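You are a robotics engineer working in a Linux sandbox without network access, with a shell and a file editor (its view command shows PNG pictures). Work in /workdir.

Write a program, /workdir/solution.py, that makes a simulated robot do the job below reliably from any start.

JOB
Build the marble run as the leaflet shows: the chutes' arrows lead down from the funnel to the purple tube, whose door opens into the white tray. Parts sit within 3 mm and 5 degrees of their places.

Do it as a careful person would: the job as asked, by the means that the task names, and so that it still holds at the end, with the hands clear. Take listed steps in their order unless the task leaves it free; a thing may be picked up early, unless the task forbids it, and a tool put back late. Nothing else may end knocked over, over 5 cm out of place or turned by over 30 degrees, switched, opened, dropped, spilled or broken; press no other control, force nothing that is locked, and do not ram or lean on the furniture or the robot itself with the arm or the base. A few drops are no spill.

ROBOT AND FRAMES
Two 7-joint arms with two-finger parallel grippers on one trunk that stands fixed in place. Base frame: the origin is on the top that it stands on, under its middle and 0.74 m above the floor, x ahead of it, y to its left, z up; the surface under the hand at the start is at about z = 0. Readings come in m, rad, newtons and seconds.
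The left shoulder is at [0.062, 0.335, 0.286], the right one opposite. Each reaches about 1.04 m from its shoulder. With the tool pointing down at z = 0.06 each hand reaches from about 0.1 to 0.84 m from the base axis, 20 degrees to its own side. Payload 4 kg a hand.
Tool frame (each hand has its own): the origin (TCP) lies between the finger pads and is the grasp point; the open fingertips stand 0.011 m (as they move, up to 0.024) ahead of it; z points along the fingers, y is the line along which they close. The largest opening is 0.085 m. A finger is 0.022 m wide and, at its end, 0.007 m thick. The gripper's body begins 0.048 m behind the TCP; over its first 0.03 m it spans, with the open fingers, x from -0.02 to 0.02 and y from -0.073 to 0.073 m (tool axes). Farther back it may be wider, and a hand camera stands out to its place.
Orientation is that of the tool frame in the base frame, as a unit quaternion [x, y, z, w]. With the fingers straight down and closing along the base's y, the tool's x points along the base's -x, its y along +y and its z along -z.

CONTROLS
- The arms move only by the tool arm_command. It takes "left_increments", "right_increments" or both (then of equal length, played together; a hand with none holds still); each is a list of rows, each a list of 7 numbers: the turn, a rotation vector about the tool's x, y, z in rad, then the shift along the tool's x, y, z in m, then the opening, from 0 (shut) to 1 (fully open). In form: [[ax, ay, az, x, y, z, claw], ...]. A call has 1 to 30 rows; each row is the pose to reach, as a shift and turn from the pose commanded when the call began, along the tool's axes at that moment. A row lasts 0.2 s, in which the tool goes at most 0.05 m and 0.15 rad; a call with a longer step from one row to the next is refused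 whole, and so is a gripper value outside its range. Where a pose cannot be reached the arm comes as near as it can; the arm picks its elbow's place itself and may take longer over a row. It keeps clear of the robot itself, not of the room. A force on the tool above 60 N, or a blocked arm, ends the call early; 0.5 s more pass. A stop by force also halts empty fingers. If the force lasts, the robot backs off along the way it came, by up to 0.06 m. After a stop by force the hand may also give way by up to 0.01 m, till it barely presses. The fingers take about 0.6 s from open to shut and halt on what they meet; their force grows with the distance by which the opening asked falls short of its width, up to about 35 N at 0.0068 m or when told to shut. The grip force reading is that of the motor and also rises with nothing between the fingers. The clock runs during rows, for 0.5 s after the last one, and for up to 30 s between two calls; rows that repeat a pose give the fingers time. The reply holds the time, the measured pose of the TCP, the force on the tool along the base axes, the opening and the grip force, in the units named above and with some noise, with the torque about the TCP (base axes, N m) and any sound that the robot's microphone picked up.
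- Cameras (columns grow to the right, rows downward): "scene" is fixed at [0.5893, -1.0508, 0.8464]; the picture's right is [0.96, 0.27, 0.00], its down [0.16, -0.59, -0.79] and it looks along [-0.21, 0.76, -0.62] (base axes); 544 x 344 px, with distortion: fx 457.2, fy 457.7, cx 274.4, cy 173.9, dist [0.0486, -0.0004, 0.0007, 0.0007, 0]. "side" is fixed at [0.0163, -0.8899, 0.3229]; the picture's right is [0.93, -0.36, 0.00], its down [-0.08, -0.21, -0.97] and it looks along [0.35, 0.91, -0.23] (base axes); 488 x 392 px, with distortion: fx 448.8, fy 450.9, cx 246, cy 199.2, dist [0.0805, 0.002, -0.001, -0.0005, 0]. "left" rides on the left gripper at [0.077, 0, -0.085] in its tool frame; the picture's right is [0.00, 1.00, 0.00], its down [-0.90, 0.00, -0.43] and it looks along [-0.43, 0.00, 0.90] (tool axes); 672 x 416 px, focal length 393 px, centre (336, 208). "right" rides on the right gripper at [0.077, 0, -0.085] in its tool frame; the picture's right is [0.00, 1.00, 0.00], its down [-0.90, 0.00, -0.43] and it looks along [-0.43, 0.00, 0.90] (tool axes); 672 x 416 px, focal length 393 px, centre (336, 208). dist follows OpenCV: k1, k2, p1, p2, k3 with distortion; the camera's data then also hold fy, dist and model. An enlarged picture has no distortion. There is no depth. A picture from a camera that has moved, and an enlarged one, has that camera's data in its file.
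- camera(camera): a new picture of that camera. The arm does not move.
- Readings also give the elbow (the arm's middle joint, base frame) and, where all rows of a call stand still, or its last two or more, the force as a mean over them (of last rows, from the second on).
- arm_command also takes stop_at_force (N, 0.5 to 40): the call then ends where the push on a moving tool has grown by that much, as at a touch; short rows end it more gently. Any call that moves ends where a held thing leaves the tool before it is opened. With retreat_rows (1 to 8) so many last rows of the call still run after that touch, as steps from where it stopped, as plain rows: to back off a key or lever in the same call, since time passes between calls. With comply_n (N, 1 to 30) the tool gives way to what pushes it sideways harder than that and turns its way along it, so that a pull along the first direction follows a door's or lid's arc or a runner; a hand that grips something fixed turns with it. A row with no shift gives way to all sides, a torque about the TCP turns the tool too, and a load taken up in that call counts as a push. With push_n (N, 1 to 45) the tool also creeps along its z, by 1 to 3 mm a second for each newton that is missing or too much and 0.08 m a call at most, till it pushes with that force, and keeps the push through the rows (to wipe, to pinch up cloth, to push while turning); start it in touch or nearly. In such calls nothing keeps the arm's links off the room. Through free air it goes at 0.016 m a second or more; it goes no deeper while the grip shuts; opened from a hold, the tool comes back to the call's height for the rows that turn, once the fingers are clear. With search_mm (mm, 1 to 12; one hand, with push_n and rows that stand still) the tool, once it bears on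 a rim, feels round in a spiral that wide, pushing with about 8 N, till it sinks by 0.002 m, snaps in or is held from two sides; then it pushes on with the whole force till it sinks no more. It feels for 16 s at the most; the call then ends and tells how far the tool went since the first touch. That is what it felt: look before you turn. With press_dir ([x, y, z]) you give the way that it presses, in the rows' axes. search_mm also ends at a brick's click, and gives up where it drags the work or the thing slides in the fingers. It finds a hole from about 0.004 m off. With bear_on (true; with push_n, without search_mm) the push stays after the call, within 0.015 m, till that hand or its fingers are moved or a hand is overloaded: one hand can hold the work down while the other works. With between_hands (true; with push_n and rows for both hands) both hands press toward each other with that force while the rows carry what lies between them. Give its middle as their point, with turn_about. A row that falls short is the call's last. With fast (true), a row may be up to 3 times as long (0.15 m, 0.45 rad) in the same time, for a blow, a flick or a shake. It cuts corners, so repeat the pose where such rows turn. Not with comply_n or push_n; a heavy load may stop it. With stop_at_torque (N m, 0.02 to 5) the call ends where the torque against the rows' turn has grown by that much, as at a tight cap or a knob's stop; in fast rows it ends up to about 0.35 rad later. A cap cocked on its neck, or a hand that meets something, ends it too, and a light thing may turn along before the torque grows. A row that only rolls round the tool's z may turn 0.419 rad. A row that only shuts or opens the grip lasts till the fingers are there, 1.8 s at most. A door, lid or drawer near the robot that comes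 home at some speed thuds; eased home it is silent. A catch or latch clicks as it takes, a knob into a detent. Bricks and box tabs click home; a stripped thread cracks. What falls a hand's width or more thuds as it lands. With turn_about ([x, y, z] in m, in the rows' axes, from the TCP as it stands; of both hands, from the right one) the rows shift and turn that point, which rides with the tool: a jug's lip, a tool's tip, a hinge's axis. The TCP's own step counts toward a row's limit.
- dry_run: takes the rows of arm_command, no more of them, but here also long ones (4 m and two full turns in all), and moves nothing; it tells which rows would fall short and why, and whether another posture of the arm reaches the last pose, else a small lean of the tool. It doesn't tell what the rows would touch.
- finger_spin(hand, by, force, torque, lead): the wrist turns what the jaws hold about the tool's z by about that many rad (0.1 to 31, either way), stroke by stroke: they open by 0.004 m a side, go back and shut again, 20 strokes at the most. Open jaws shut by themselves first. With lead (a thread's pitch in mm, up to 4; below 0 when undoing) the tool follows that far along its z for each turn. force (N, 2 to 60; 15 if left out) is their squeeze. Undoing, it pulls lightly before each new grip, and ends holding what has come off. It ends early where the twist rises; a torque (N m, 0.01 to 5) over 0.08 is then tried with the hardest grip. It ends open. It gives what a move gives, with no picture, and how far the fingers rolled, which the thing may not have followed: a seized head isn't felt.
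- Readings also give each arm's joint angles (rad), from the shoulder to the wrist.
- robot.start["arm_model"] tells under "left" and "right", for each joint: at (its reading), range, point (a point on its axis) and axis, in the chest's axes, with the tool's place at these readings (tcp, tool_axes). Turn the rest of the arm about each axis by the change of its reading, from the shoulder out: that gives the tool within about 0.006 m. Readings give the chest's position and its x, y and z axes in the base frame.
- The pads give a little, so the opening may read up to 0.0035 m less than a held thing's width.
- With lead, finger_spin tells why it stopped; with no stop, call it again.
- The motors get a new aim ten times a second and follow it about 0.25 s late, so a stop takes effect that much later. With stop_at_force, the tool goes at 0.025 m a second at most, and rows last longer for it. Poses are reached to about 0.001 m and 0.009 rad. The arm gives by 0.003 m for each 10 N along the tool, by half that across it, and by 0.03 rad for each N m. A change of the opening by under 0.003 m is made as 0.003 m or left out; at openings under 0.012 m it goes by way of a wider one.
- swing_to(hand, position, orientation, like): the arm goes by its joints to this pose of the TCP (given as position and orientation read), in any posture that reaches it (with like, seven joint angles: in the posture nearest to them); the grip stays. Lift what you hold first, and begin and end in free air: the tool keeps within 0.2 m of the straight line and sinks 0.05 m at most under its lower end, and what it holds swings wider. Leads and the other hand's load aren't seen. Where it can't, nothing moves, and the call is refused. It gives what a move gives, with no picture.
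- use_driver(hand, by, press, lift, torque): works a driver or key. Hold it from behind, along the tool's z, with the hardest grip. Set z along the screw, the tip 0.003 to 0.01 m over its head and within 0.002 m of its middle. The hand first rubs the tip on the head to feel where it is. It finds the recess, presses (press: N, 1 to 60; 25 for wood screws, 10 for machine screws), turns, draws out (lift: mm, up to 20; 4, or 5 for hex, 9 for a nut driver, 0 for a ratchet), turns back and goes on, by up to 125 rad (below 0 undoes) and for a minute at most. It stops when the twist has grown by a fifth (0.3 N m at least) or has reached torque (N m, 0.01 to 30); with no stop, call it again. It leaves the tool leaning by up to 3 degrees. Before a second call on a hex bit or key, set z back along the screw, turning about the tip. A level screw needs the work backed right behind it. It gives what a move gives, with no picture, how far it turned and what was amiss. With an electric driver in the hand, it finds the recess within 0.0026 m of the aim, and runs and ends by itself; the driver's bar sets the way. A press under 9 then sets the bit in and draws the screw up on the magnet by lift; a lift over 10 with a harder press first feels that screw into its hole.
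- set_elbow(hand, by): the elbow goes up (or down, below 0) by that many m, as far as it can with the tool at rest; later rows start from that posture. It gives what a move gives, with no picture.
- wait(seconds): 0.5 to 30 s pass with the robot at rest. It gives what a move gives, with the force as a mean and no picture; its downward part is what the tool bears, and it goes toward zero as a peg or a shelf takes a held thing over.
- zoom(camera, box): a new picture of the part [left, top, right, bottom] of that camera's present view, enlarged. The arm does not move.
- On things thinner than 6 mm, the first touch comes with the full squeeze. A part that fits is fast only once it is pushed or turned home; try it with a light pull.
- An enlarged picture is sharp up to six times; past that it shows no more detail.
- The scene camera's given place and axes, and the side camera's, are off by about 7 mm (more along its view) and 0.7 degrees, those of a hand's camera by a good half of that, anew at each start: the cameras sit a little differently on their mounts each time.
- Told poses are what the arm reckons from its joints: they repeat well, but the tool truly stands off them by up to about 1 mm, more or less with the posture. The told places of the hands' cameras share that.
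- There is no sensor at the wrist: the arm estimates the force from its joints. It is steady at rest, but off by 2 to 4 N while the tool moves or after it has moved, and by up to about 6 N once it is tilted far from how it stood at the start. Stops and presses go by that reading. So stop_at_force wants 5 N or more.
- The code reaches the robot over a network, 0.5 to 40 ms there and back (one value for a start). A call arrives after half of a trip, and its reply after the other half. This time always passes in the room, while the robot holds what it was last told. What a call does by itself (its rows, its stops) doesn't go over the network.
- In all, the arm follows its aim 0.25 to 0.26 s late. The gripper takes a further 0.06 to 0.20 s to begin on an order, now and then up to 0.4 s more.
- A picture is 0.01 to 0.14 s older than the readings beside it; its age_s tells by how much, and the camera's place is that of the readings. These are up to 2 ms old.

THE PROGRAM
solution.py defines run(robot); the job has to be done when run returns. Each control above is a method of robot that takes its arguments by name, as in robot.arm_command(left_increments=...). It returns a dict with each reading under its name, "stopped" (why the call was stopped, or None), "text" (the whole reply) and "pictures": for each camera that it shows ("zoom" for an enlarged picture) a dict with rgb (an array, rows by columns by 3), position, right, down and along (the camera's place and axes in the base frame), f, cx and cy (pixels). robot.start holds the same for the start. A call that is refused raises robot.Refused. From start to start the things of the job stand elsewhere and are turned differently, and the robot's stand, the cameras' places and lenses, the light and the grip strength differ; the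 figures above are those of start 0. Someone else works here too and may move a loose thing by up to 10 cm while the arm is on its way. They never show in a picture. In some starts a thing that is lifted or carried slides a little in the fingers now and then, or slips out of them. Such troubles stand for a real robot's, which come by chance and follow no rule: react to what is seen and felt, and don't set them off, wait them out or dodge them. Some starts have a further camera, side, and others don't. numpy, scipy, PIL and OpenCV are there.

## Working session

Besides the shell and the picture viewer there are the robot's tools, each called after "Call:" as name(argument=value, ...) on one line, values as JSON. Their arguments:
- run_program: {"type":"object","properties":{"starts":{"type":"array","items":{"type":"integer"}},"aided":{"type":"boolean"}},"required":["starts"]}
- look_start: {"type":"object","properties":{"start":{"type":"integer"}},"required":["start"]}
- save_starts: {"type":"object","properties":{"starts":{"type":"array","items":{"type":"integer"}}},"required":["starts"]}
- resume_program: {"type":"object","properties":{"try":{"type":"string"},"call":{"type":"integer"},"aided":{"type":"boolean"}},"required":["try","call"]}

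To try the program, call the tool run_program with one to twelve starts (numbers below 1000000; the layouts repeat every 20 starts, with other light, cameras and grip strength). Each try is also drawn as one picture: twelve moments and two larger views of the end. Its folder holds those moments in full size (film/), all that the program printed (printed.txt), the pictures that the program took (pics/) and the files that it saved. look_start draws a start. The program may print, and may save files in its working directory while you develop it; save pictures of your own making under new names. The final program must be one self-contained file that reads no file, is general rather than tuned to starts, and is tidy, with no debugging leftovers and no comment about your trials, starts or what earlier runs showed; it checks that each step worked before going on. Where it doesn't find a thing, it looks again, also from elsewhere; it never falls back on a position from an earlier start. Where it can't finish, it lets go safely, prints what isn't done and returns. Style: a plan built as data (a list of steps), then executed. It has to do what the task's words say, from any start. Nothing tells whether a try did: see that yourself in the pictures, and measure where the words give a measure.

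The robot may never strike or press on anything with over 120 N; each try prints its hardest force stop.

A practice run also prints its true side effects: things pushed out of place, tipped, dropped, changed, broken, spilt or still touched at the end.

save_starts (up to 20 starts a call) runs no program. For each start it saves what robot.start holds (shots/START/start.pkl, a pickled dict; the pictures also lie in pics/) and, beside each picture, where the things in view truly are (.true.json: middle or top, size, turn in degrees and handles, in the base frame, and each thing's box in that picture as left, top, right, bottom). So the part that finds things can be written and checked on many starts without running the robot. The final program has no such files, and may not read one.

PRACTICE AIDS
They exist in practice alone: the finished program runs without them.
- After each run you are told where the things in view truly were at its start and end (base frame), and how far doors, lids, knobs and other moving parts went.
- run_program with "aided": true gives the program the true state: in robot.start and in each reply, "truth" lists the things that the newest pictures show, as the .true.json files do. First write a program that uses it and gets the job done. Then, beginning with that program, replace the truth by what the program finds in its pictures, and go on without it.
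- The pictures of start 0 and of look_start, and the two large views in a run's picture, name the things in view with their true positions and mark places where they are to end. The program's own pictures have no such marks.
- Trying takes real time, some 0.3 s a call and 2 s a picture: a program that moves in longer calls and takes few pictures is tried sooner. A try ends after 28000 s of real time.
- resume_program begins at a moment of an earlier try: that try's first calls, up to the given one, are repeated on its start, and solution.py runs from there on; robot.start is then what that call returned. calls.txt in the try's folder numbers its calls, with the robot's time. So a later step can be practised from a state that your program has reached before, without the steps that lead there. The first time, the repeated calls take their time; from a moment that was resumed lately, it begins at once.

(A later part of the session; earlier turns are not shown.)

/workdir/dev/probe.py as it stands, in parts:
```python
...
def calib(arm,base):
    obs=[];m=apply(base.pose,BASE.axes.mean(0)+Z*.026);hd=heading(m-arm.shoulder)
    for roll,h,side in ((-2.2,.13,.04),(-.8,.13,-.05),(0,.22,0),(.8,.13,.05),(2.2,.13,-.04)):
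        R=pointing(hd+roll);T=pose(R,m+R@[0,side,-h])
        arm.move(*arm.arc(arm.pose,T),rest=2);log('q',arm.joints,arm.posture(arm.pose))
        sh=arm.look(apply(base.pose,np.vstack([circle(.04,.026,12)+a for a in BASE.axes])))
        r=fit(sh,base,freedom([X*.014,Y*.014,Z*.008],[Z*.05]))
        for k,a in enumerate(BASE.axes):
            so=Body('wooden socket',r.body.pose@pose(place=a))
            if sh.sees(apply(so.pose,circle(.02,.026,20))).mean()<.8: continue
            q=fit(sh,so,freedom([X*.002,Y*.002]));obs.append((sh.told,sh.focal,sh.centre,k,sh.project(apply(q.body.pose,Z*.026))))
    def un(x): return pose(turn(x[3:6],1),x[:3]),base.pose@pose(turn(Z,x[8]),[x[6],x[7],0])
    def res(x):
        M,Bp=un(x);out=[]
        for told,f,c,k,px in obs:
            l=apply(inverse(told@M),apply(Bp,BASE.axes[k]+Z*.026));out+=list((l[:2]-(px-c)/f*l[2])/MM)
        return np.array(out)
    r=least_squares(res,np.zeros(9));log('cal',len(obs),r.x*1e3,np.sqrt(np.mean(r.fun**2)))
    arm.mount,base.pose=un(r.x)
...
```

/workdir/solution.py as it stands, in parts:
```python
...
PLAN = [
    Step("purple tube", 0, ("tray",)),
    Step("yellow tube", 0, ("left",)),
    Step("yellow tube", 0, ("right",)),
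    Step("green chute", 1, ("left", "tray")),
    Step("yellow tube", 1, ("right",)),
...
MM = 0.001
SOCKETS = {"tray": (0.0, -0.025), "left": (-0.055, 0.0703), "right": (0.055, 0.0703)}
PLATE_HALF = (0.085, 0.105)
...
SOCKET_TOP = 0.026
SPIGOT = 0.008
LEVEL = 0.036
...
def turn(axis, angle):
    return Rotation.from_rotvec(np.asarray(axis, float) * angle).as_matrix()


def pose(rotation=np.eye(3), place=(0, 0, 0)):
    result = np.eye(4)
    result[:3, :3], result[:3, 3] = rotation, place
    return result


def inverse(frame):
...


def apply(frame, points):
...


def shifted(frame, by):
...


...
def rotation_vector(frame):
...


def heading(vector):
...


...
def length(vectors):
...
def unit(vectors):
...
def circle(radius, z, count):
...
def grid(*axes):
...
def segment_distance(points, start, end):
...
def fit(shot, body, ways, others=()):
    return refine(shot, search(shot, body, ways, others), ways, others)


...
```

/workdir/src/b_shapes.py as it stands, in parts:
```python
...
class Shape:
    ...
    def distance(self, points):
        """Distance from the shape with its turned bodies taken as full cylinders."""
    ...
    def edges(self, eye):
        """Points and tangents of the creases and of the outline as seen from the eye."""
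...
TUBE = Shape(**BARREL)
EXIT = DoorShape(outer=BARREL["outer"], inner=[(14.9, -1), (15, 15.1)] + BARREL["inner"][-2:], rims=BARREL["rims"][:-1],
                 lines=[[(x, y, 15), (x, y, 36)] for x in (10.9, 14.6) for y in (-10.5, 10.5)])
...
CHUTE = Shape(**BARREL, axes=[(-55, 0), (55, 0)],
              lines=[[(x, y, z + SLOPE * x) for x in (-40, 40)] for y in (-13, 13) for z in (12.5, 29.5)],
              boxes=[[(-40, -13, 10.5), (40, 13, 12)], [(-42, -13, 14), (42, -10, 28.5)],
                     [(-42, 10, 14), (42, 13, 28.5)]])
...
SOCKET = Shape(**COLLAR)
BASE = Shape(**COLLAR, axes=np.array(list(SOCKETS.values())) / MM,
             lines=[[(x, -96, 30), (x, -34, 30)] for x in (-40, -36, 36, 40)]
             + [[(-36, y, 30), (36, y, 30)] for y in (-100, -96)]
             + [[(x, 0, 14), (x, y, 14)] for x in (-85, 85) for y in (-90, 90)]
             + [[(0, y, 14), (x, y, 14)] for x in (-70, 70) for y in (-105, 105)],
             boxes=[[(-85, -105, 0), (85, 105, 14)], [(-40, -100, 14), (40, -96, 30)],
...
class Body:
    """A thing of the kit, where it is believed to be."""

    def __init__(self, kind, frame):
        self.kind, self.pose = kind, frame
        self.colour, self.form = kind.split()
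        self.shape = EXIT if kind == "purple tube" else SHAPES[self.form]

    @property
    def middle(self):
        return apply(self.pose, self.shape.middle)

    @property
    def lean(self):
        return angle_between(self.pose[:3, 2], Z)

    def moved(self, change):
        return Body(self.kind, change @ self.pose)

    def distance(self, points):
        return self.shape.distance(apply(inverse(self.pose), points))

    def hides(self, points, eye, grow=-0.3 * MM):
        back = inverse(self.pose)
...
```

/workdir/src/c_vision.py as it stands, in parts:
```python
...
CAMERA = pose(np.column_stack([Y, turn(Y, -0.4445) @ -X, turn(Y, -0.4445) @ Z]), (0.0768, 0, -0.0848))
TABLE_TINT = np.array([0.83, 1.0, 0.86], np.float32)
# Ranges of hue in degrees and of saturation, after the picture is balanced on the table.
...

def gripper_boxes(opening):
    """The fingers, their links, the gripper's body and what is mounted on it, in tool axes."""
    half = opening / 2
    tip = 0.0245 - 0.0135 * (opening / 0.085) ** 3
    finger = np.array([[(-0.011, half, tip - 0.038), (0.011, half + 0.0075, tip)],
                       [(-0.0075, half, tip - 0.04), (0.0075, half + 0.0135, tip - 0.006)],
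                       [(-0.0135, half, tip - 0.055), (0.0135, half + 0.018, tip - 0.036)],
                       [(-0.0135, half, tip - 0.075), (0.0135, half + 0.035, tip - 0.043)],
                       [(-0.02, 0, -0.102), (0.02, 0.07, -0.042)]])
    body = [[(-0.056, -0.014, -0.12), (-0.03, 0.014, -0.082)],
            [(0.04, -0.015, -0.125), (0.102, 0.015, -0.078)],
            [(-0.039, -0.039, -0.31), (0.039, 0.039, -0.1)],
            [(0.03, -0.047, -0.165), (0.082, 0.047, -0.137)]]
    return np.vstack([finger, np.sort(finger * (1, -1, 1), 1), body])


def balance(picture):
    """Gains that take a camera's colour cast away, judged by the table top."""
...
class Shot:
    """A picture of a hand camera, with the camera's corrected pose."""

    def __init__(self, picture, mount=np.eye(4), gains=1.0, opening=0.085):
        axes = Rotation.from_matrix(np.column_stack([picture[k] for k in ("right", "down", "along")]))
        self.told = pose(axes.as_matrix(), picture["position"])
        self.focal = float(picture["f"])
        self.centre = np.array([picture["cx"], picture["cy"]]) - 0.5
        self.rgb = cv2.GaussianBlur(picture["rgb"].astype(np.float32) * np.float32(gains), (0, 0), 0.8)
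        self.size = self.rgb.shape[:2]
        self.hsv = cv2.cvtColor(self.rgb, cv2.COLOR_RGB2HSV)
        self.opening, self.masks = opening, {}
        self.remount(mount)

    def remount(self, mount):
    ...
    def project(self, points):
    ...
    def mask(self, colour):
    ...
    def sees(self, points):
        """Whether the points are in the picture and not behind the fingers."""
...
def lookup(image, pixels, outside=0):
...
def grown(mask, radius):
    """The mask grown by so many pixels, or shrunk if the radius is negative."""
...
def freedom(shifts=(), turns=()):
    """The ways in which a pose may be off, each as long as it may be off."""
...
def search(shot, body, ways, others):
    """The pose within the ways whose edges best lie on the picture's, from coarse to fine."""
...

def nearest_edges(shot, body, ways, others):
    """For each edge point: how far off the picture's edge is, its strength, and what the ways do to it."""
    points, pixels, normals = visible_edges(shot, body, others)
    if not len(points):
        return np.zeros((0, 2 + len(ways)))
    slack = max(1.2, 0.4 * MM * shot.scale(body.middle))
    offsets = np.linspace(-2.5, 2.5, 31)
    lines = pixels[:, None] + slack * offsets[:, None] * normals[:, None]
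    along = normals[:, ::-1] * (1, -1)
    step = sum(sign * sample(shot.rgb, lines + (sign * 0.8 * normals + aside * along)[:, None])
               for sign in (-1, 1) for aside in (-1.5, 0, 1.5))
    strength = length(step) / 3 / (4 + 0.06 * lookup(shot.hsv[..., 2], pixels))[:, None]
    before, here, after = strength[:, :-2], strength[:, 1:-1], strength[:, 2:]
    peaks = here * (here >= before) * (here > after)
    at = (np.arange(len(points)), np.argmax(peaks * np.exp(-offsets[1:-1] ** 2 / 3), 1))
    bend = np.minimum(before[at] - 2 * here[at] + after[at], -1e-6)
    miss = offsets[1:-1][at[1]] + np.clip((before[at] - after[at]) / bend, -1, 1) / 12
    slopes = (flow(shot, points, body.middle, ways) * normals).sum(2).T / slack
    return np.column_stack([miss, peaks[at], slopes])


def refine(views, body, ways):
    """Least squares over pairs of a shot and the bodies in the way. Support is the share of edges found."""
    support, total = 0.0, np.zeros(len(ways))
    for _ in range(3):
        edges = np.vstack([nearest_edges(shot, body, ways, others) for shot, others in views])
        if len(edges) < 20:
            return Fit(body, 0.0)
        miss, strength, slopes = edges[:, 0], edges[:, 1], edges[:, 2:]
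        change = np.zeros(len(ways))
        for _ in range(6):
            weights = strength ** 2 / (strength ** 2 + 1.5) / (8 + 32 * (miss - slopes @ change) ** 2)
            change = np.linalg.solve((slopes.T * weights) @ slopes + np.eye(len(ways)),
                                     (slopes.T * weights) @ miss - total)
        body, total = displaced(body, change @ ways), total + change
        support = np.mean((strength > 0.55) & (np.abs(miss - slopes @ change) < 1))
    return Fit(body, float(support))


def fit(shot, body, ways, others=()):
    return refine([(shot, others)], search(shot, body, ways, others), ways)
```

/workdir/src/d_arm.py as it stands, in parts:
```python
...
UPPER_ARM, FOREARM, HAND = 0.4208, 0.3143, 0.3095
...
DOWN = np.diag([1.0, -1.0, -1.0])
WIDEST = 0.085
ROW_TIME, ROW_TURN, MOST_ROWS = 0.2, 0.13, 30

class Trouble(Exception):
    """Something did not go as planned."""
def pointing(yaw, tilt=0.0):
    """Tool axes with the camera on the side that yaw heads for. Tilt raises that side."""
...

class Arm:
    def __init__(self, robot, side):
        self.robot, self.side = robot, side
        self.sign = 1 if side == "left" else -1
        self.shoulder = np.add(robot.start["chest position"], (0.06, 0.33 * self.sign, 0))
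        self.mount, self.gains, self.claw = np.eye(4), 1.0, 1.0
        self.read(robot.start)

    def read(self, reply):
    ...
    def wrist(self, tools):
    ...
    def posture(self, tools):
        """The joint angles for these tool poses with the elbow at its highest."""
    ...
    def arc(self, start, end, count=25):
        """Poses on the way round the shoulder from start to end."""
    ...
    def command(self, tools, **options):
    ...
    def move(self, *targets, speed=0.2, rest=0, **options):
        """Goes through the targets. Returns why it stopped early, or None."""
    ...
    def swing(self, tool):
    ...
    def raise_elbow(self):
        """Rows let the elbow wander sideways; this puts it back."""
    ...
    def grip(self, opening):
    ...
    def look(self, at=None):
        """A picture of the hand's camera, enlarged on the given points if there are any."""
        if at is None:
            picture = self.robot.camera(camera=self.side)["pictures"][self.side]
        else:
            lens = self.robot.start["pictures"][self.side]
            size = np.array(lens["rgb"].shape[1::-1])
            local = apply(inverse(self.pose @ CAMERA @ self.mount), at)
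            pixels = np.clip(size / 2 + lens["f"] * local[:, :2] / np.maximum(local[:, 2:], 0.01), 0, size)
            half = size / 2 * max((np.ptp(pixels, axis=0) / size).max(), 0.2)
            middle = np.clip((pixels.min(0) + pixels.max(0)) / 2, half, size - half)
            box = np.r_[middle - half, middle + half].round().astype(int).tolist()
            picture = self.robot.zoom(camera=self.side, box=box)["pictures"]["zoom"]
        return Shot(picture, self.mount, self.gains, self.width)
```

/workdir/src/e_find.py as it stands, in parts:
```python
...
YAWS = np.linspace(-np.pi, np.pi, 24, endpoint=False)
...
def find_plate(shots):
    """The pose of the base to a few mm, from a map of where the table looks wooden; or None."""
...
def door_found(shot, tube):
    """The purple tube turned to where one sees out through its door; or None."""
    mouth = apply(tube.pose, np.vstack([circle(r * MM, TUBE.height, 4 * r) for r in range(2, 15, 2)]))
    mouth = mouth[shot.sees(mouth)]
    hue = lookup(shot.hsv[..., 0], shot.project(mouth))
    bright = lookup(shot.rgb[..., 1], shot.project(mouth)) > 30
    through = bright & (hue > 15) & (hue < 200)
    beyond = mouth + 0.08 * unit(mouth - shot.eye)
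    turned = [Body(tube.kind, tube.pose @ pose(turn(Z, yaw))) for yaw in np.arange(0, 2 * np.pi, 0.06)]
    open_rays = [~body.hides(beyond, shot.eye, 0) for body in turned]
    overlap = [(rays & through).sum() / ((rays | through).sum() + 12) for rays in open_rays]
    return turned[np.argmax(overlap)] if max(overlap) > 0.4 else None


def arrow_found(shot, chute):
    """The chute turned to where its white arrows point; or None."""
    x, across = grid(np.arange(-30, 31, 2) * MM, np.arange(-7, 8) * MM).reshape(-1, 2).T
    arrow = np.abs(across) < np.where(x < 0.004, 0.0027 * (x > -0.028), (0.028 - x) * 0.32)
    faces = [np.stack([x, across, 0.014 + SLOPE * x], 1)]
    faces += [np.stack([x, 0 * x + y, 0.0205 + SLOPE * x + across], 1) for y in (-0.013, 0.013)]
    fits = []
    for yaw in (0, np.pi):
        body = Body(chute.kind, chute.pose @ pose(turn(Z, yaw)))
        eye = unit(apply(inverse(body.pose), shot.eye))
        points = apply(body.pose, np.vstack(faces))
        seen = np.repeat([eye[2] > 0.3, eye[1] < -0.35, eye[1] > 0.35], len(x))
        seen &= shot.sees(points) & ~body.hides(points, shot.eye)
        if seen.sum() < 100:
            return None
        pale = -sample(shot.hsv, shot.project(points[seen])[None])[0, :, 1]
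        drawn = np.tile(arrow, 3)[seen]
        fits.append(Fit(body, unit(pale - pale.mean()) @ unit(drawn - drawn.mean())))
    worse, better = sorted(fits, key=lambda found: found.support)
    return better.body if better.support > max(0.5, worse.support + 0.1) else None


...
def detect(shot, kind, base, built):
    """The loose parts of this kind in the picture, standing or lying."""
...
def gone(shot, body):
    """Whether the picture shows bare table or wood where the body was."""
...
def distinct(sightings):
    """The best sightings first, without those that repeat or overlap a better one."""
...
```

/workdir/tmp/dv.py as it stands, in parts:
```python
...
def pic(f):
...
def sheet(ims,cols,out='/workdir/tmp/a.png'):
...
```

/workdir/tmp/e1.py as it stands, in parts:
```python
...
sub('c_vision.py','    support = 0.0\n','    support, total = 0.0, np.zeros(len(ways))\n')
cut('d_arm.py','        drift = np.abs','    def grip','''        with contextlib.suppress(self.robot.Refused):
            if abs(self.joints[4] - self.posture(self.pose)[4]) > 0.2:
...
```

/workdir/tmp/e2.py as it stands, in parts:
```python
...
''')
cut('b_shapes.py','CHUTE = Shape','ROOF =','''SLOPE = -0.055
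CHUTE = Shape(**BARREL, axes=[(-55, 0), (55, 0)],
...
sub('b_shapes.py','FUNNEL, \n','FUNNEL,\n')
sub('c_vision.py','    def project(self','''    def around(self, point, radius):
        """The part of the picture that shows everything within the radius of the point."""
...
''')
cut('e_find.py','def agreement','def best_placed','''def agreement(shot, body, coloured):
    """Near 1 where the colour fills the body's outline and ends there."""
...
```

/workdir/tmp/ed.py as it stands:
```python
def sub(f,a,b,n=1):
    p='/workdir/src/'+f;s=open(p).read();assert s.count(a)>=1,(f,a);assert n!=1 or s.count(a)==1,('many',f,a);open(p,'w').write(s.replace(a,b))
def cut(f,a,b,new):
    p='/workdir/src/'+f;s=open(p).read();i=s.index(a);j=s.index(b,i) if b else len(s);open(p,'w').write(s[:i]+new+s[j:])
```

```bash
cd /workdir; cat > tmp/e3.py <<'E'
from ed import *
sub('c_vision.py','''def refine(views, body, ways):
    """Least squares over pairs of a shot and the bodies in the way. Support is the share of edges found."""''','''def refine(shot, body, ways, others=()):
    """Least squares on the nearest edges. The support is the share of edges that were found."""''')
sub('c_vision.py','np.vstack([nearest_edges(shot, body, ways, others) for shot, others in views])','nearest_edges(shot, body, ways, others)')
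sub('c_vision.py','refine([(shot, others)], search(shot, body, ways, others), ways)','refine(shot, search(shot, body, ways, others), ways, others)')
sub('c_vision.py','''    half = opening / 2
    tip = 0.0245 - 0.0135 * (opening / 0.085) ** 3
''','''    half, tip = opening / 2, fingertip(opening)
''')
sub('c_vision.py','def gripper_boxes','''def fingertip(opening):
    """How far the fingertips stand ahead of the tool's origin."""
    return 0.0245 - 0.0135 * (opening / WIDEST) ** 3


def gripper_boxes''')
sub('c_vision.py','TABLE_TINT =','WIDEST = 0.085\nTABLE_TINT =')
sub('c_vision.py','opening=0.085','opening=WIDEST')
sub('d_arm.py','WIDEST = 0.085\n','')
sub('d_arm.py','''        self.mount, self.gains, self.claw = np.eye(4), 1.0, 1.0
''','''        self.mount, self.gains, self.claw = np.eye(4), None, 1.0
        self.load = None  # the part in the hand, in tool axes
''')
sub('d_arm.py','''        return Shot(picture''','''        if self.gains is None:
            self.gains = balance(picture)
        return Shot(picture''')
sub('d_arm.py','class Arm:','''def gripper_points(opening):
    return np.vstack([grid(*(np.linspace(a, b, min(5, 2 + int((b - a) / 0.009))) for a, b in box.T)).reshape(-1, 3)
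                      for box in gripper_boxes(opening)])


class Arm:''')
sub('b_shapes.py','    def moved(self','''    @property
    def round(self):
        return self.shape not in (CHUTE, EXIT)

    def spun(self, angle):
        return Body(self.kind, self.pose @ pose(turn(Z, angle)))

    def moved(self''')
sub('e_find.py','Body(tube.kind, tube.pose @ pose(turn(Z, yaw)))','tube.spun(yaw)')
sub('e_find.py','Body(chute.kind, chute.pose @ pose(turn(Z, yaw)))','chute.spun(yaw)')
E
python3 tmp/e3.py
cat > src/f_bench.py <<'E'
# ---------------------------------------------------------------------------- the table and moving over it

CARRY = 0.115  # clears what stands about on the table
# Views as x, distance to the arm's own side, z and tilt.
SURVEY = [(0.44, 0.26, 0.40, 0.2), (0.42, 0.04, 0.40, 0.3), (0.34, 0.15, 0.36, -0.1)]
WIDER_SURVEY = [(0.40, 0.50, 0.38, 0.2), (0.32, 0.38, 0.34, -0.1), (0.50, 0.14, 0.40, 0.4), (0.28, 0.0, 0.34, 0.0)]
# Views of the sockets as the tool's roll, its height over them and its shift to the side.
CALIBRATION = [(0, 0.2, 0.0), (-1.2, 0.13, -0.06), (-2.4, 0.13, 0.05), (2.4, 0.13, -0.05), (1.2, 0.13, 0.06)]


class Bench:
    """The two arms and what they know about the table."""

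    def __init__(self, robot):
        self.robot = robot
        self.arms = [Arm(robot, "left"), Arm(robot, "right")]
        self.room = {arm: 0.43 for arm in self.arms}
        self.base, self.done, self.shots = None, [], []
        self.sightings = {step.kind: [] for step in PLAN}

    def other(self, arm):
        return self.arms[arm is self.arms[0]]

    def goal(self, step):
        ends = np.array([(*SOCKETS[column], SOCKET_TOP - SPIGOT + LEVEL * step.level) for column in step.columns])
        facing = ends[1] - ends[0] if len(ends) == 2 else -Y
        return Body(step.kind, self.base.pose @ pose(turn(Z, heading(facing)), ends.mean(0)))

    @property
    def built(self):
        return [self.goal(step) for step in self.done]

    @property
    def loose(self):
        return [sighting.body for sightings in self.sightings.values() for sighting in sightings]

    @property
    def wanted(self):
        held = Counter(arm.load.kind for arm in self.arms if arm.load)
        return Counter(step.kind for step in PLAN if step not in self.done) - held

    @property
    def tower_top(self):
        return max([0] + [SOCKET_TOP + LEVEL * (step.level + 1) for step in self.done])

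    def beside_tower(self, points):
        """Distance from the tower as seen from above."""
        if not self.done:
            return np.ones(points.shape[:-1])
        columns = apply(self.base.pose, BASE.axes)[:, :2]
        return np.min([segment_distance(points[..., :2], *pair)
                       for pair in itertools.combinations(columns, 2)], 0) - TUBE.radius

    def clearance(self, points, bodies=()):
        """Distance of each point from the tower, the base, the robot's own posts and the bodies."""
        posts = [(0, 0)] + [arm.shoulder[:2] for arm in self.arms]
        return np.min([np.maximum(self.beside_tower(points), points[..., 2] - self.tower_top) - 0.003]
                      + [length(points[..., :2] - post) - 0.055 for post in posts]
                      + [body.distance(points) for body in [self.base, *bodies]], 0)

    def doubt(self, points):
        """0 for points that were seen in front of bare table, 1 for those only seen in front of something."""
        free, seen = np.zeros((2,) + points.shape[:-1], bool)
        for shot in self.shots:
            pixels = shot.project(points)
            free |= lookup(shot.mask("table"), pixels, False)
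            seen |= lookup(shot.clear, pixels, False)
        free |= (np.abs(apply(inverse(self.base.pose), points)[..., :2]) < PLATE_HALF).all(-1)
        return np.where(free, 0, np.where(seen, 1, 0.1))

    def strain(self, arm, tools):
        """What speaks against the arm being at these poses; infinite where it can't be there."""
        joints, leeway, other = arm.posture(tools), arm.leeway(tools), self.other(arm)
        elbow = arm.sign * arm.shoulder[1] - UPPER_ARM * np.sin(joints[..., 1]) * np.sin(joints[..., 0])
        hand = np.stack([tools[..., :2, 3], (arm.shoulder + arm.wrist(tools))[..., :2]])
        apart = segment_distance(hand, other.shoulder[:2], self.parking(other)[:2, 3]).min(0)
        possible = (leeway > 0.06) & (apart > 0.2) & (np.abs(joints[..., 0]) < 1.9) \
            & (np.maximum(elbow, (arm.sign * hand[..., 1]).max(0)) < self.room[arm] - 0.08)
        cost = np.maximum(0.3 - leeway, 0) * 2 + np.maximum(0.9 - joints[..., 3], 0) + np.maximum(-joints[..., 1], 0)
        return np.where(possible, cost, np.inf)

    def parking(self, arm):
        return pose(pointing(0, 0.2), (0.42, arm.sign * min(0.52, self.room[arm] - 0.17), 0.40))

    def travel(self, arm, target):
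        """Parks the other arm, and goes up, over all that is in the way and down to the target."""
        other = self.other(arm)
        if length((other.pose - self.parking(other))[:3, 3]) > 0.01:
            self.fly(other, self.parking(other))
        self.fly(arm, target)

    def fly(self, arm, target):
        points = gripper_points(arm.width)
        if arm.load:
            points = np.vstack([points, apply(arm.load.pose, arm.load.shape.corners)])
        for _ in range(3):
            tools = arm.arc(arm.pose, target)
            swept = np.array([apply(tool, points) for tool in tools])
            floor = np.where(self.beside_tower(swept) < 0.025, max(CARRY, self.tower_top + 0.024), CARRY)
            needed = tools[:, 2, 3] + np.maximum((floor - swept[..., 2]).max(1), 0)
            needed = np.minimum(np.maximum.accumulate(needed), np.maximum.accumulate(needed[::-1])[::-1])
            tools[:, 2, 3] = ndimage.maximum_filter1d(needed, 3)
            stopped = arm.move(*tools, target, rest=1)
            if stopped:
                raise Trouble(f"the {arm.side} arm stopped on its way: {stopped}")
            arm.raise_elbow()
            miss = inverse(arm.pose) @ target
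            if length(miss[:3, 3]) < 0.005 and length(rotation_vector(miss)) < 0.04:
                return
        raise Trouble(f"the {arm.side} arm did not get where it was sent")

    def wake(self):
        """Brings both arms up and into the posture that all later moves start from."""
        for arm in self.arms:
            x, y, _ = arm.pose[:3, 3]
            arm.move(pose(arm.pose[:3, :3], (min(x, 0.44), y, 0.40)))
        for arm in self.arms:
            try:
                arm.swing(self.parking(arm))
            except self.robot.Refused:
                arm.raise_elbow()
                self.fly(arm, self.parking(arm))

    def pictures(self, views, arms):
        for arm in arms:
            for x, aside, z, tilt in views:
                self.travel(arm, pose(pointing(0, tilt), (x, arm.sign * min(aside, self.room[arm] - 0.17), z)))
                yield arm, arm.look()

    def measure_room(self, shots):
        """How far the table reaches to each side."""
        for arm in self.arms:
            places = grid(np.linspace(0.1, 0.55, 30), arm.sign * np.arange(0.43, 0.8, 0.01), [0])[:, :, 0]
            bare = np.any([lookup(shot.mask("table"), shot.project(places), False) for shot in shots], 0)
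            self.room[arm] = np.abs(places[0, bare.mean(0) > 0.3, 1]).max(initial=0.43)

    def locate_base(self, shots):
        plate = find_plate(shots)
        if plate is None:
            return False
        ways = freedom([X * 0.014, Y * 0.014, Z * 0.004], [Z * 0.06])
        rankings = []
        for body in (Body("wooden base", plate).spun(yaw) for yaw in (0, np.pi)):
            best_shots = sorted(shots, key=lambda shot: -shot.sees(apply(body.pose, BASE.corners)).mean())[:3]
            rankings.append(sorted((fit(shot, body, ways) for shot in best_shots), key=lambda found: -found.support))
        found = max(rankings, key=lambda fits: sum(support for _, support in fits))[0]
        if found.support > 0.45:
            self.base = found.body.moved(pose(place=-Z * found.body.pose[2, 3]))
        return found.support > 0.45

    def socket_rays(self, arm):
        """Looks at the sockets from all round. Gives told camera poses, sockets and rays in camera axes."""
        middle = apply(self.base.pose, BASE.axes.mean(0) + Z * SOCKET_TOP)
        outward = unit((middle - arm.shoulder) * (1, 1, 0))
        area = apply(self.base.pose, np.vstack([circle(0.035, SOCKET_TOP, 12) + axis for axis in BASE.axes]))
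        for roll, height, aside in CALIBRATION:
            axes = pointing(heading(outward) + roll)
            pushes = np.linspace(-0.12, 0.12, 25)
            tools = np.array([pose(axes, middle + axes @ (0, aside, -height) + outward * push) for push in pushes])
            self.travel(arm, tools[np.argmin(self.strain(arm, tools) + 10 * np.abs(pushes))])
            shot = arm.look(area)
            base = fit(shot, self.base, freedom([X * 0.02, Y * 0.02, Z * 0.01], [Z * 0.06])).body
            for axis in BASE.axes:
                socket = Body("wooden socket", base.pose @ pose(place=axis))
                socket, support = fit(shot, socket, freedom([X * 0.002, Y * 0.002]))
                if support > 0.6 and shot.sees(apply(socket.pose, SOCKET.corners)).mean() > 0.8:
                    ray = apply(inverse(shot.pose), apply(socket.pose, Z * SOCKET_TOP))
                    yield shot.told, axis + Z * SOCKET_TOP, unit(ray)

    def calibrate(self, arm):
        """Finds how the camera sits on its mount, together with the base's exact place."""
        rays = list(self.socket_rays(arm))

        def unpack(values):
            return (pose(turn(values[3:6], 1), values[:3]),
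                    self.base.pose @ pose(turn(Z, values[8]), (*values[6:8], 0)))

        def misses(values):
            mount, base = unpack(values)
            gaps = [np.cross(apply(inverse(told @ mount) @ base, socket), ray) / MM for told, socket, ray in rays]
            return np.concatenate(gaps + [values[:6] * 40, values[6:]])

        solved = least_squares(misses, np.zeros(9), loss="soft_l1", f_scale=0.4)
        if len(rays) < 9 or np.abs(solved.fun[:-9]).max() > 1.5:
            raise Trouble(f"the views of the sockets from the {arm.side} hand do not agree")
        arm.mount, self.base.pose = unpack(solved.x)

    def absorb(self, shot):
        """Updates the loose parts from the picture, and gives those that it shows."""
        self.shots = self.shots[:6] + self.shots[6:][-9:] + [shot]
        wanted, fresh = self.wanted, []
        for kind, known in self.sightings.items():
            found = detect(shot, kind, self.base, self.built) if wanted[kind] else []
            kept = [old._replace(mark=old.mark - 0.004) for old in known if not gone(shot, old.body)]
            self.sightings[kind] = distinct(found + kept)[:wanted[kind]]
            fresh += found
        return fresh

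    def get_bearings(self):
        views = list(self.pictures(SURVEY, self.arms))
        self.measure_room([shot for _, shot in views])
        if not self.locate_base([shot for _, shot in views]):
            views += self.pictures(WIDER_SURVEY, self.arms)
            if not self.locate_base([shot for _, shot in views]):
                raise Trouble("the base is not to be seen")
        for arm in self.arms[::-1]:
            self.calibrate(arm)
        for arm, shot in views:
            shot.remount(arm.mount)
            self.absorb(shot)

    def search_for(self, kind):
        """Looks over the table until a part of this kind is plain to see."""
        self.sightings[kind] = []
        for views in (SURVEY, WIDER_SURVEY):
            for _, shot in self.pictures(views, self.arms):
                self.absorb(shot)
                if any(sighting.mark > 0.72 for sighting in self.sightings[kind]):
                    return
        if not self.sightings[kind]:
            raise Trouble(f"no {kind} is to be seen")

    def lookout(self, arm, point, yaw):
        """A pose from which the camera has a close, slanting view of the point, about from that side."""
        options = grid([0, -0.4, 0.4, -0.9, 0.9, -1.6, 1.6], [0, -0.15, 0.15, -0.3, 0.3],
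                       [0, -0.03, 0.04, 0.08], [0, 0.05, 0.1, 0.16]).reshape(-1, 4)
        spot = np.array([*point[:2], CARRY + 0.025])
        tools = np.array([pose(pointing(yaw + more, tilt), spot + turn(Z, yaw + more) @ (0.03 + ahead, 0, up))
                          for more, tilt, ahead, up in options])
        costs = np.abs(options) @ (1, 2, 10, 8) + self.strain(arm, tools)
        points = gripper_points(WIDEST)
        for index in np.argsort(costs)[:np.isfinite(costs).sum()]:
            if self.clearance(apply(tools[index], points)).min() > 0.015:
                return tools[index]
        raise Trouble(f"the {arm.side} hand can't get a close look there")


E
cat > src/g_build.py <<'E'
# ---------------------------------------------------------------------------- building

# Width between the fingers, height of the gripped point, and how far the fingertips reach past it.
HOLDS = {"tube": (0.036, 0.030, 0.014), "chute": (0.026, 0.022, 0.012),
         "roof": (0.036, 0.0145, 0.005), "funnel": (0.0565, 0.032, 0.012)}
TILTS = np.radians([0, 12, -12, 24, -24, 36, -36, 48])
PLAY = 0.016  # how much wider than a part the fingers open
HOVER = 0.068
ATTEMPTS = 6
Grasp = namedtuple("Grasp", "cost arm tool body")


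def hovers(tools):
    """The two poses from which the camera sees past the held part to its seat."""
    return np.array([shifted(tools, Z * HOVER) @ pose(place=Y * aside) for aside in (-0.055, 0.055)])


def grasp_tools(body):
    """Tool poses that hold the part, and how awkward each is."""
    width, height, past = HOLDS[body.form]
    if body.form == "chute":
        yaws = heading(body.pose[:, 0]) + np.array([0, np.pi])
    elif np.sin(body.lean) > 0.05:
        yaws = heading(body.pose[:, 2]) + np.array([0, np.pi])
    elif body.round:
        yaws = YAWS
    else:
        yaws = heading(-body.pose[:, 0]) + np.linspace(-0.5, 0.5, 5)
    floor = apply(body.pose, body.shape.corners)[:, 2].min() + (0.0095 if body.lean < 0.5 else 0.003)
    tools, costs = [], []
    for yaw, tilt in itertools.product(yaws, TILTS):
        axes = pointing(yaw, tilt)
        tip = apply(body.pose, Z * height) + axes[:, 2] * past
        tip[2] = max(tip[2], floor + 0.011 * abs(np.sin(tilt)))
        tools.append(pose(axes, tip - axes[:, 2] * fingertip(width)))
        costs.append(2 * abs(tilt) + (body.shape is EXIT) * abs(axes[:, 1] @ body.pose[:3, 0]))
    return np.array(tools), np.array(costs)


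def crossing(eyes, points):
    """The point nearest to the rays from the eyes through the points, and how far it is from them."""
    across = [np.eye(3) - np.outer(ray, ray) for ray in unit(np.subtract(points, eyes))]
    point = np.linalg.solve(sum(across), sum(a @ eye for a, eye in zip(across, eyes)))
    return point, length(across[0] @ (point - eyes[0]))


class Builder(Bench):
    def goal_poses(self, step):
        goal = self.goal(step)
        return np.array([goal.spun(yaw).pose for yaw in (YAWS if goal.round else [0])])

    def placing_strain(self, arm, tools, start):
        roll = np.abs(arm.posture(tools)[..., 6] - arm.posture(start)[..., None, 6])
        return self.strain(arm, np.array([tools, *hovers(tools)])).max(0) + 0.08 * roll

    def crowding(self, tool, opening, bodies):
        """What speaks against the hand being there; infinite where it would hit something."""
        points = apply(tool, gripper_points(opening))
        gap = self.clearance(points, [body for body in bodies if body.distance(tool[:3, 3]) < 0.2]).min()
        if gap < 0.0015 or points[:, 2].min() < 0.002:
            return np.inf
        low = points[points[:, 2] < CARRY][::3]
        wider = low + 0.008 * unit((low - tool[:3, 3]) * (1, 1, 0))
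        return 3 * max(0, 1 - gap / 0.02) ** 2 + self.doubt(np.vstack([low, wider])).sum() / 25

    def best_grasp(self, bodies, goals):
        """The best way to take one of the bodies so that the same arm can set it at one of the goals."""
        best = Grasp(np.inf, None, None, None)
        for body, arm in itertools.product(bodies, self.arms):
            tools, costs = grasp_tools(body)
            placing = goals @ (inverse(body.pose) @ tools)[:, None]
            upright = placing[..., 2, 2] < -0.45
            costs = costs + np.where(upright, self.placing_strain(arm, placing, tools), np.inf).min(1)
            costs += self.strain(arm, np.array([tools, shifted(tools, Z * CARRY)])).max(0)
            costs += 0.08 * np.abs(arm.posture(tools)[:, 6] - arm.joints[6]) + length(body.middle - arm.pose[:3, 3])
            neighbours = [other for other in self.loose if other.kind != body.kind or other.distance(body.middle) > 0.01]
            for index in np.argsort(costs):
                if costs[index] >= best.cost:
                    break
                cost = costs[index] + self.crowding(tools[index], HOLDS[body.form][0] + PLAY, neighbours)
                if cost < best.cost:
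                    best = Grasp(cost, arm, tools[index], body)
        return best if best.arm else None

    def inspect(self, arm, body, yaw):
        """Takes a close look. Gives the part as it is seen there now, or None."""
        arm.claw = (HOLDS[body.form][0] + PLAY) / WIDEST
        self.travel(arm, self.lookout(arm, body.middle, yaw))
        self.forget(body)
        found = [sighting for sighting in self.absorb(arm.look())
                 if sighting.body.kind == body.kind and length(sighting.body.middle - body.middle) < 0.025]
        return found[0] if found else None

    def forget(self, body):
        self.sightings[body.kind] = [sighting for sighting in self.sightings[body.kind]
                                     if length(sighting.body.middle - body.middle) > 0.025]

    def fetch(self, step):
        """Picks up a part for the step, straight after a close look at it, and gives the arm."""
        other_side = 0.0
        for _ in range(8):
            if not self.sightings[step.kind]:
                self.search_for(step.kind)
            goals = self.goal_poses(step)
            bodies = [sighting.body.spun(spin) for sighting in self.sightings[step.kind]
                      for spin in ([0] if sighting.turned else YAWS[::12 if sighting.body.form == "chute" else 4])]
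            planned = self.best_grasp(bodies, goals)
            if planned is None:
                raise Trouble(f"no hand can take the {step.kind} to its place")
            seen = self.inspect(planned.arm, planned.body, heading(planned.tool[:, 0]) + other_side)
            if seen and seen.turned and seen.mark > 0.65:
                other_side = 0.0
                grasp = self.best_grasp([seen.body], goals)
                if grasp and grasp.arm is planned.arm:
                    self.pick(grasp)
                    return grasp.arm
            elif seen:
                other_side = 2.1
        raise Trouble(f"no {step.kind} was seen well enough to take it")

    def pick(self, grasp):
        _, arm, tool, body = grasp
        width = HOLDS[body.form][0]
        self.travel(arm, shifted(tool, Z * max(0.05, CARRY + 0.02 - tool[2, 3])))
        if arm.move(tool, speed=0.025, stop_at_force=8):
            raise Trouble(f"the hand met something on its way down to the {body.kind}")
        arm.grip(width - 0.009)
        self.forget(body)
        if abs(arm.width - width) > 0.003:
            raise Trouble(f"the fingers did not close on the {body.kind} as they should")
        arm.load = body.moved(inverse(arm.pose))
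        if arm.move(shifted(tool, Z * 0.06), speed=0.08) or abs(arm.width - width) > 0.003:
            raise Trouble(f"the {body.kind} did not come up with the hand")

    def regard_load(self, arm, shot):
        """Measures how the part sits in the fingers now."""
        held = arm.load.moved(shot.tool)
        across, axis = shot.tool[:3, 1], held.pose[:3, 2]
        ahead = np.cross(across, axis)
        spin = [axis * {CHUTE: 0.03, EXIT: 0.2}[held.shape]] if not held.round else []
        for wide in (1, 2.5):
            ways = freedom([ahead * 0.007 * wide, across * 0.003, axis * 0.007 * wide], [across * 0.15 * wide] + spin)
            slid = fit(shot, held, ways)
            if slid.support > 0.65:
                break
        unslid = fit(shot, held, freedom([ahead * 0.003, across * 0.003, axis * 0.0007], [across * 0.006] + spin))
        change = np.abs(apply(slid.body.pose, held.shape.corners) - apply(unslid.body.pose, held.shape.corners)).max()
        found = slid if slid.support > unslid.support + 0.05 and change > 0.001 else unslid
        if found.support < 0.45:
            raise Trouble(f"the {held.kind} is not to be seen in the fingers")
        arm.load = found.body.moved(inverse(shot.tool))

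    def rims_under(self, step):
        """For each spigot: the rim that takes it, and the built parts that may hide that rim."""
        for column in step.columns:
            below = [old for old in self.done if old.level == step.level - 1 and column in old.columns]
            kind = f"{below[0].kind.split()[0]} rim" if below else "wooden socket"
            level = self.goal(below[0]).pose[2, 3] if below else 0
            yield (Body(kind, self.base.pose @ pose(place=(*SOCKETS[column], level))),
                   [self.goal(old) for old in self.done if old.level >= step.level])

    def measure_seat(self, arm, step, goal):
        """Looks at the rims from two sides, and gives the goal pose as they really stand."""
        rims, eyes, centres = list(self.rims_under(step)), [], []
        views = sorted(hovers(goal @ inverse(arm.load.pose)), key=lambda view: length((view - arm.pose)[:3, 3]))
        for view in views:
            if not eyes:
                self.travel(arm, view)
            elif arm.move(view, speed=0.12, rest=1):
                raise Trouble("the hand stopped over the tower")
            shot = arm.look(np.vstack([apply(rim.pose, circle(0.03, rim.shape.height, 12)) for rim, _ in rims]
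                                      + [apply(arm.pose @ arm.load.pose, arm.load.shape.corners)]))
            self.regard_load(arm, shot)
            fits = [fit(shot, rim, freedom([X * 0.009, Y * 0.009]), others + [arm.load.moved(shot.tool)])
                    for rim, others in rims]
            if min(support for _, support in fits) < 0.5:
                raise Trouble(f"the seat of the {step.kind} is not where it was")
            eyes.append(shot.eye)
            centres.append([apply(rim.pose, Z * rim.shape.height) for rim, _ in fits])
        tops, gaps = (np.array(v) for v in zip(*(crossing(eyes, points) for points in zip(*centres))))
        if gaps.max() > 0.001 or np.abs(tops[:, 2] - SPIGOT - goal[2, 3]).max() > 0.004:
            raise Trouble(f"the two views of the seat of the {step.kind} do not agree")
        axes = turn(Z, heading(tops[1] - tops[0])) if len(tops) == 2 else goal[:3, :3]
        return pose(axes, tops.mean(0) - Z * SPIGOT)

    def insert(self, arm, tool):
        """Lowers the part into its seat, feeling round for it where it catches on the rim."""
        arm.move(shifted(tool, Z * 0.011), speed=0.02, rest=1)
        for spiral in (None, 2, 3, 5):
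            if spiral:
                arm.command([arm.pose] * 2, push_n=8, search_mm=spiral, press_dir=(-arm.pose[2, :3]).tolist())
            else:
                arm.move(shifted(tool, Z * 0.009), shifted(tool, -Z * 0.002), speed=0.006, stop_at_force=5)
            if arm.pose[2, 3] - tool[2, 3] < 0.002:
                return True
        return False

    def release(self, arm):
        arm.grip(min(WIDEST, arm.width + PLAY))
        arm.load = None
        arm.move(shifted(arm.pose, Z * 0.075), speed=0.08, rest=1)

    def place(self, arm, step):
        goals = self.goal_poses(step)
        costs = self.placing_strain(arm, goals @ inverse(arm.load.pose), arm.pose)
        if not np.isfinite(costs.min()):
            raise Trouble(f"the {arm.side} hand can't reach the place of the {step.kind}")
        seat = self.measure_seat(arm, step, goals[costs.argmin()])
        tool = seat @ inverse(arm.load.pose)
        if arm.move(shifted(tool, Z * HOVER), shifted(tool, Z * 0.022), speed=0.1):
            raise Trouble("the hand stopped over the seat")
        self.regard_load(arm, arm.look(apply(arm.pose @ arm.load.pose, arm.load.shape.corners * 1.3 - Z * 0.006)))
        if not self.insert(arm, seat @ inverse(arm.load.pose)):
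            raise Trouble(f"the {step.kind} did not go into its seat")
        self.release(arm)
        shot = arm.look()
        found = fit(shot, Body(step.kind, seat), freedom([X * 0.003, Y * 0.003, Z * 0.007], [X * 0.12, Y * 0.12]))
        if found.support < 0.5 or found.body.pose[2, 3] - seat[2, 3] > 0.003 or found.body.lean > 0.07:
            raise Trouble(f"the {step.kind} does not sit as it should")
        self.done.append(step)
        base = fit(shot, self.base, freedom([X * 0.006, Y * 0.006], [Z * 0.04]), self.built)
        if base.support > 0.5:
            self.base = base.body

    def recover(self):
        for arm in self.arms:
            if arm.load and abs(arm.width - HOLDS[arm.load.form][0]) > 0.004:
                arm.load = None
            if not arm.load and arm.pose[2, 3] < 0.3:
                self.release(arm)

    def do(self, step):
        for _ in range(ATTEMPTS):
            try:
                holders = [arm for arm in self.arms if arm.load]
                self.place(holders[0] if holders else self.fetch(step), step)
                return True
            except (Trouble, self.robot.Refused) as trouble:
                print(f"{step.kind}: {trouble}")
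                self.recover()
        return False


def run(robot):
    builder = Builder(robot)
    builder.wake()
    builder.get_bearings()
    for step in PLAN:
        if not builder.do(step):
            break
    for arm in builder.arms:
        builder.fly(arm, builder.parking(arm))
    print(len(builder.done), "of", len(PLAN))
E
cat > src/z_dev.py <<'E'


import time as _time, traceback as _tb
np.set_printoptions(precision=2, suppress=True, linewidth=200)
_LOG = open('log.txt', 'w'); _S = {'n': 0, 't': 0, 'pics': 0}
def log(*a): print('[%d %.0f]' % (_S['n'], _S['t']), *a, file=_LOG, flush=True)
def _wrap(cls, name, after=None, before=None):
    old = getattr(cls, name)
    def new(self, *a, **k):
        b = before(self, *a, **k) if before else None
        try: r = old(self, *a, **k)
        except Trouble as e:
            if not getattr(e, 'logged', 0): log('TROUBLE', name, e); e.logged = 1
            raise
        if after: after(self, r, b, *a, **k)
        return r
    setattr(cls, name, new)
def _b(b): return '%s %s yaw %.1f lean %.1f' % (b.kind, (b.middle / MM).round(1), np.degrees(heading(b.pose[:, 0])), np.degrees(b.lean))
_fit = fit; _V = [False]
def fit(shot, body, ways, others=()):
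    r = _fit(shot, body, ways, others)
    if _tb.extract_stack(limit=2)[0].name not in ('sight', 'socket_rays', '<genexpr>'):
        log('    fit', body.kind, 'd(tool)', (r.body.pose - body.pose)[:3, 3] @ shot.tool[:3, :3] / MM, 'r', np.degrees(rotation_vector(r.body.pose @ inverse(body.pose)) @ shot.tool[:3, :3]), 'sup %.2f' % r.support)
    return r
_wrap(Bench, 'calibrate', lambda s, r, b, arm: log('cal', arm.side, arm.mount[:3, 3] / MM, rotation_vector(arm.mount) * 1e3, _b(s.base), list(s.room.values())))
_wrap(Bench, 'get_bearings', lambda s, r, b: [log('  ', _b(x.body), '%.2f' % x.mark, x.turned) for v in s.sightings.values() for x in v])
_wrap(Bench, 'fly'); _wrap(Bench, 'search_for', before=lambda s, k, *a: log('SEARCH', k))
_wrap(Builder, 'do', before=lambda s, step: log('=====', step))
_wrap(Builder, 'fetch'); _wrap(Builder, 'place')
_wrap(Builder, 'inspect', lambda s, r, b, arm, body, yaw: log('inspect', arm.side, _b(body), '->', r and (_b(r.body), round(r.mark, 2), r.turned)))
_wrap(Builder, 'pick', lambda s, r, b, g: log('picked w', g.arm.width), lambda s, g: log('pick', g.arm.side, 'cost %.2f' % g.cost, 'yaw %.0f tilt %.0f' % (np.degrees(heading(g.tool[:, 0])), np.degrees(np.arcsin(g.tool[2, 0])))))
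_wrap(Builder, 'regard_load', lambda s, r, b, arm, shot: log('  load', arm.load.pose[:3, 3] / MM, np.degrees(arm.load.pose[:2, 2])))
_wrap(Builder, 'measure_seat', lambda s, r, b, arm, step, goal: log('  seat', (r - goal)[:3, 3] / MM, np.degrees(rotation_vector(r @ inverse(goal))[2]).round(2)))
def _ins0(s, arm, tool, *a): _V[0] = (tool,)
def _ins1(s, r, b, arm, tool, *a): _V[0] = False; log('  INSERT', r, (arm.pose - tool)[:3, 3] @ tool[:3, :3] / MM)
_wrap(Builder, 'insert', _ins1, _ins0)
def _cmd(s, r, b, tools, **k):
    if _V[0]: log('    cmd', (s.pose - _V[0][0])[:3, 3] @ _V[0][0][:3, :3] / MM, 'f', s.force, 'search' if 'search_mm' in k else '', (r or '')[:150])
    elif r: log('    STOP', s.side, r, s.pose[:3, 3], s.force, s.width, s.joints)
_wrap(Arm, 'command', _cmd)
class _Robot:
    def __init__(s, r): s.r = r
    def __getattr__(s, k):
        v = getattr(s.r, k)
        if k in ('start', 'Refused'): return v
        def call(**kw):
            _S['n'] += 1; o = v(**kw); _S['t'] = o.get('clock', _S['t']); _S['pics'] += len(o['pictures'])
            if 'sound' in o['text'] or 'heard' in o['text']: log('SOUND', [l for l in o['text'].split('\n') if 'sound' in l or 'heard' in l])
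            if 'search_mm' in kw: log('    text', o['text'].split('chest axes')[-1].split('\n', 1)[-1][:300])
            return o
        return call
_run = run
def run(robot):
    t = _time.time()
    try: _run(_Robot(robot))
    finally: log('END real %.0f cpu %.0f pics %d' % (_time.time() - t, _time.process_time(), _S['pics']))
E
cat > mk.sh <<'E'
#!/bin/sh
cd /workdir; if [ "$1" = final ]; then cat src/[a-y]_*.py > solution.py; else cat src/[a-z]_*.py > solution.py; fi; python3 -m py_compile solution.py; wc -l solution.py
E
chmod +x mk.sh; ./mk.sh
```

```text
1398 solution.py
```

Call:
run_program(starts=[0])

```text
start 0: the program crashed; ended at 34 s after 18 calls; force stops 0; side effects: none; picture: runs/009_start0/film.png
truly, at the start (base frame, m): marble run base middle [0.354, -0.013, 0.015], turned -96.0 degrees; purple exit tube middle [0.337, -0.223, 0.022], turned 144.0 degrees; yellow tube middle [0.283, -0.387, 0.022], turned 30.0 degrees; yellow tube middle [0.247, -0.245, 0.022], turned 3.0 degrees; yellow tube middle [0.292, -0.314, 0.022], turned 137.0 degrees; yellow tube middle [0.183, -0.36, 0.022], turned -132.0 degrees; yellow tube middle [0.429, -0.398, 0.022], turned -126.0 degrees; green chute middle [0.365, 0.195, 0.022], turned -77.0 degrees; blue chute middle [0.136, 0.105, 0.022], turned -79.0 degrees; orange chute middle [0.443, 0.214, 0.022], turned 88.0 degrees; red chute middle [0.124, -0.13, 0.022], turned -45.0 degrees; teal funnel middle [0.508, -0.338, 0.019], turned -16.0 degrees; pink turret roof middle [0.401, -0.284, 0.019], turned 21.0 degrees; pink turret roof middle [0.438, -0.223, 0.019], turned -100.0 degrees; marble run leaflet middle [0.654, -0.004, 0.133], turned -93.0 degrees; jupiter ball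 middle [0.421, -0.475, 0.052], turned -170.0 degrees
truly, at the end (base frame, m): marble run base middle [0.354, -0.013, 0.015], turned -96.0 degrees; purple exit tube middle [0.337, -0.223, 0.022], turned 144.0 degrees; yellow tube middle [0.283, -0.387, 0.022], turned 30.0 degrees; yellow tube middle [0.247, -0.245, 0.022], turned 3.0 degrees; yellow tube middle [0.292, -0.314, 0.022], turned 137.0 degrees; yellow tube middle [0.183, -0.36, 0.022], turned -132.0 degrees; yellow tube middle [0.429, -0.398, 0.022], turned -126.0 degrees; green chute middle [0.365, 0.195, 0.022], turned -77.0 degrees; blue chute middle [0.136, 0.105, 0.022], turned -79.0 degrees; orange chute middle [0.443, 0.214, 0.022], turned 88.0 degrees; red chute middle [0.124, -0.13, 0.022], turned -45.0 degrees; teal funnel middle [0.508, -0.338, 0.019], turned -16.0 degrees; pink turret roof middle [0.401, -0.284, 0.019], turned 21.0 degrees; pink turret roof middle [0.438, -0.223, 0.019], turned -100.0 degrees; marble run leaflet middle [0.654, -0.004, 0.133], turned -93.0 degrees; jupiter ball middle [0.421, -0.475, 0.052], turned -170.0 degrees
Traceback (most recent call last):
  File "solution.py", line 1397, in run
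    try: _run(_Robot(robot))
         ~~~~^^^^^^^^^^^^^^^
  File "solution.py", line 1336, in run
    builder.get_bearings()
    ~~~~~~~~~~~~~~~~~~~~^^
  File "solution.py", line 1353, in new
    try: r = old(self, *a, **k)
             ~~~^^^^^^^^^^^^^^^
  File "solution.py", line 1059, in get_bearings
    self.calibrate(arm)
    ~~~~~~~~~~~~~~^^^^^
  File "solution.py", line 1353, in new
    try: r = old(self, *a, **k)
             ~~~^^^^^^^^^^^^^^^
  File "solution.py", line 1024, in calibrate
    rays = list(self.socket_rays(arm))
  File "solution.py", line 1012, in socket_rays
    self.travel(arm, tools[np.argmin(self.strain(arm, tools) + 10 * np.abs(pushes))])
    ~~~~~~~~~~~^^^^^^^^^^^^^^^^^^^^^^^^^^^^^^^^^^^^^^^^^^^^^^^^^^^^^^^^^^^^^^^^^^^^^^
  File "solution.py", line 941, in travel
    self.fly(other, self.parking(other))
    ~~~~~~~~^^^^^^^^^^^^^^^^^^^^^^^^^^^^
  File "solution.py", line 1353, in new
    try: r = old(self, *a, **k)
             ~~~^^^^^^^^^^^^^^^
  File "solution.py", line 957, in fly
    raise Trouble(f"the {arm.side} arm stopped on its way: {stopped}")
<run_path>.Trouble: the left arm stopped on its way: stopped in row 8 (left hand): the arm was blocked (hand on something outside); the commanded pose is now the measured one
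```

```bash
cd /workdir; cat runs/009_start0/log.txt; tail -2 runs/009_start0/calls.txt | cut -c1-600; cat > tmp/w.py <<'E'
from dv import *
ims=[]
for f in sorted(glob.glob('runs/009_start0/pics/*left.png'))[1:4]+[sorted(glob.glob(f'runs/006_start{s}/pics/*left.png'))[1] for s in (1,2,3)]:
    sh=Shot(pic(f),np.eye(4),balance(pic(f)));im=cv2.imread(f);m=sh.mask('table');im[grown(m,1)&~m]=(255,0,255);ims.append(im)
sheet(ims,3)
E
python3 tmp/w.py
```

```text
[18 34]     STOP left stopped in row 8 (left hand): the arm was blocked (hand on something outside); the commanded pose is now the measured one [0.43 0.48 0.4 ] [-1.7 -5.4 -0.5] 0.0844 [-0.14  0.05  0.35  1.53 -0.15  1.37  0.51]
[18 34] TROUBLE fly the left arm stopped on its way: stopped in row 8 (left hand): the arm was blocked (hand on something outside); the commanded pose is now the measured one
[18 34] END real 19 cpu 2 pics 6
17 30.0 s camera
18 33.6 s arm_command
```

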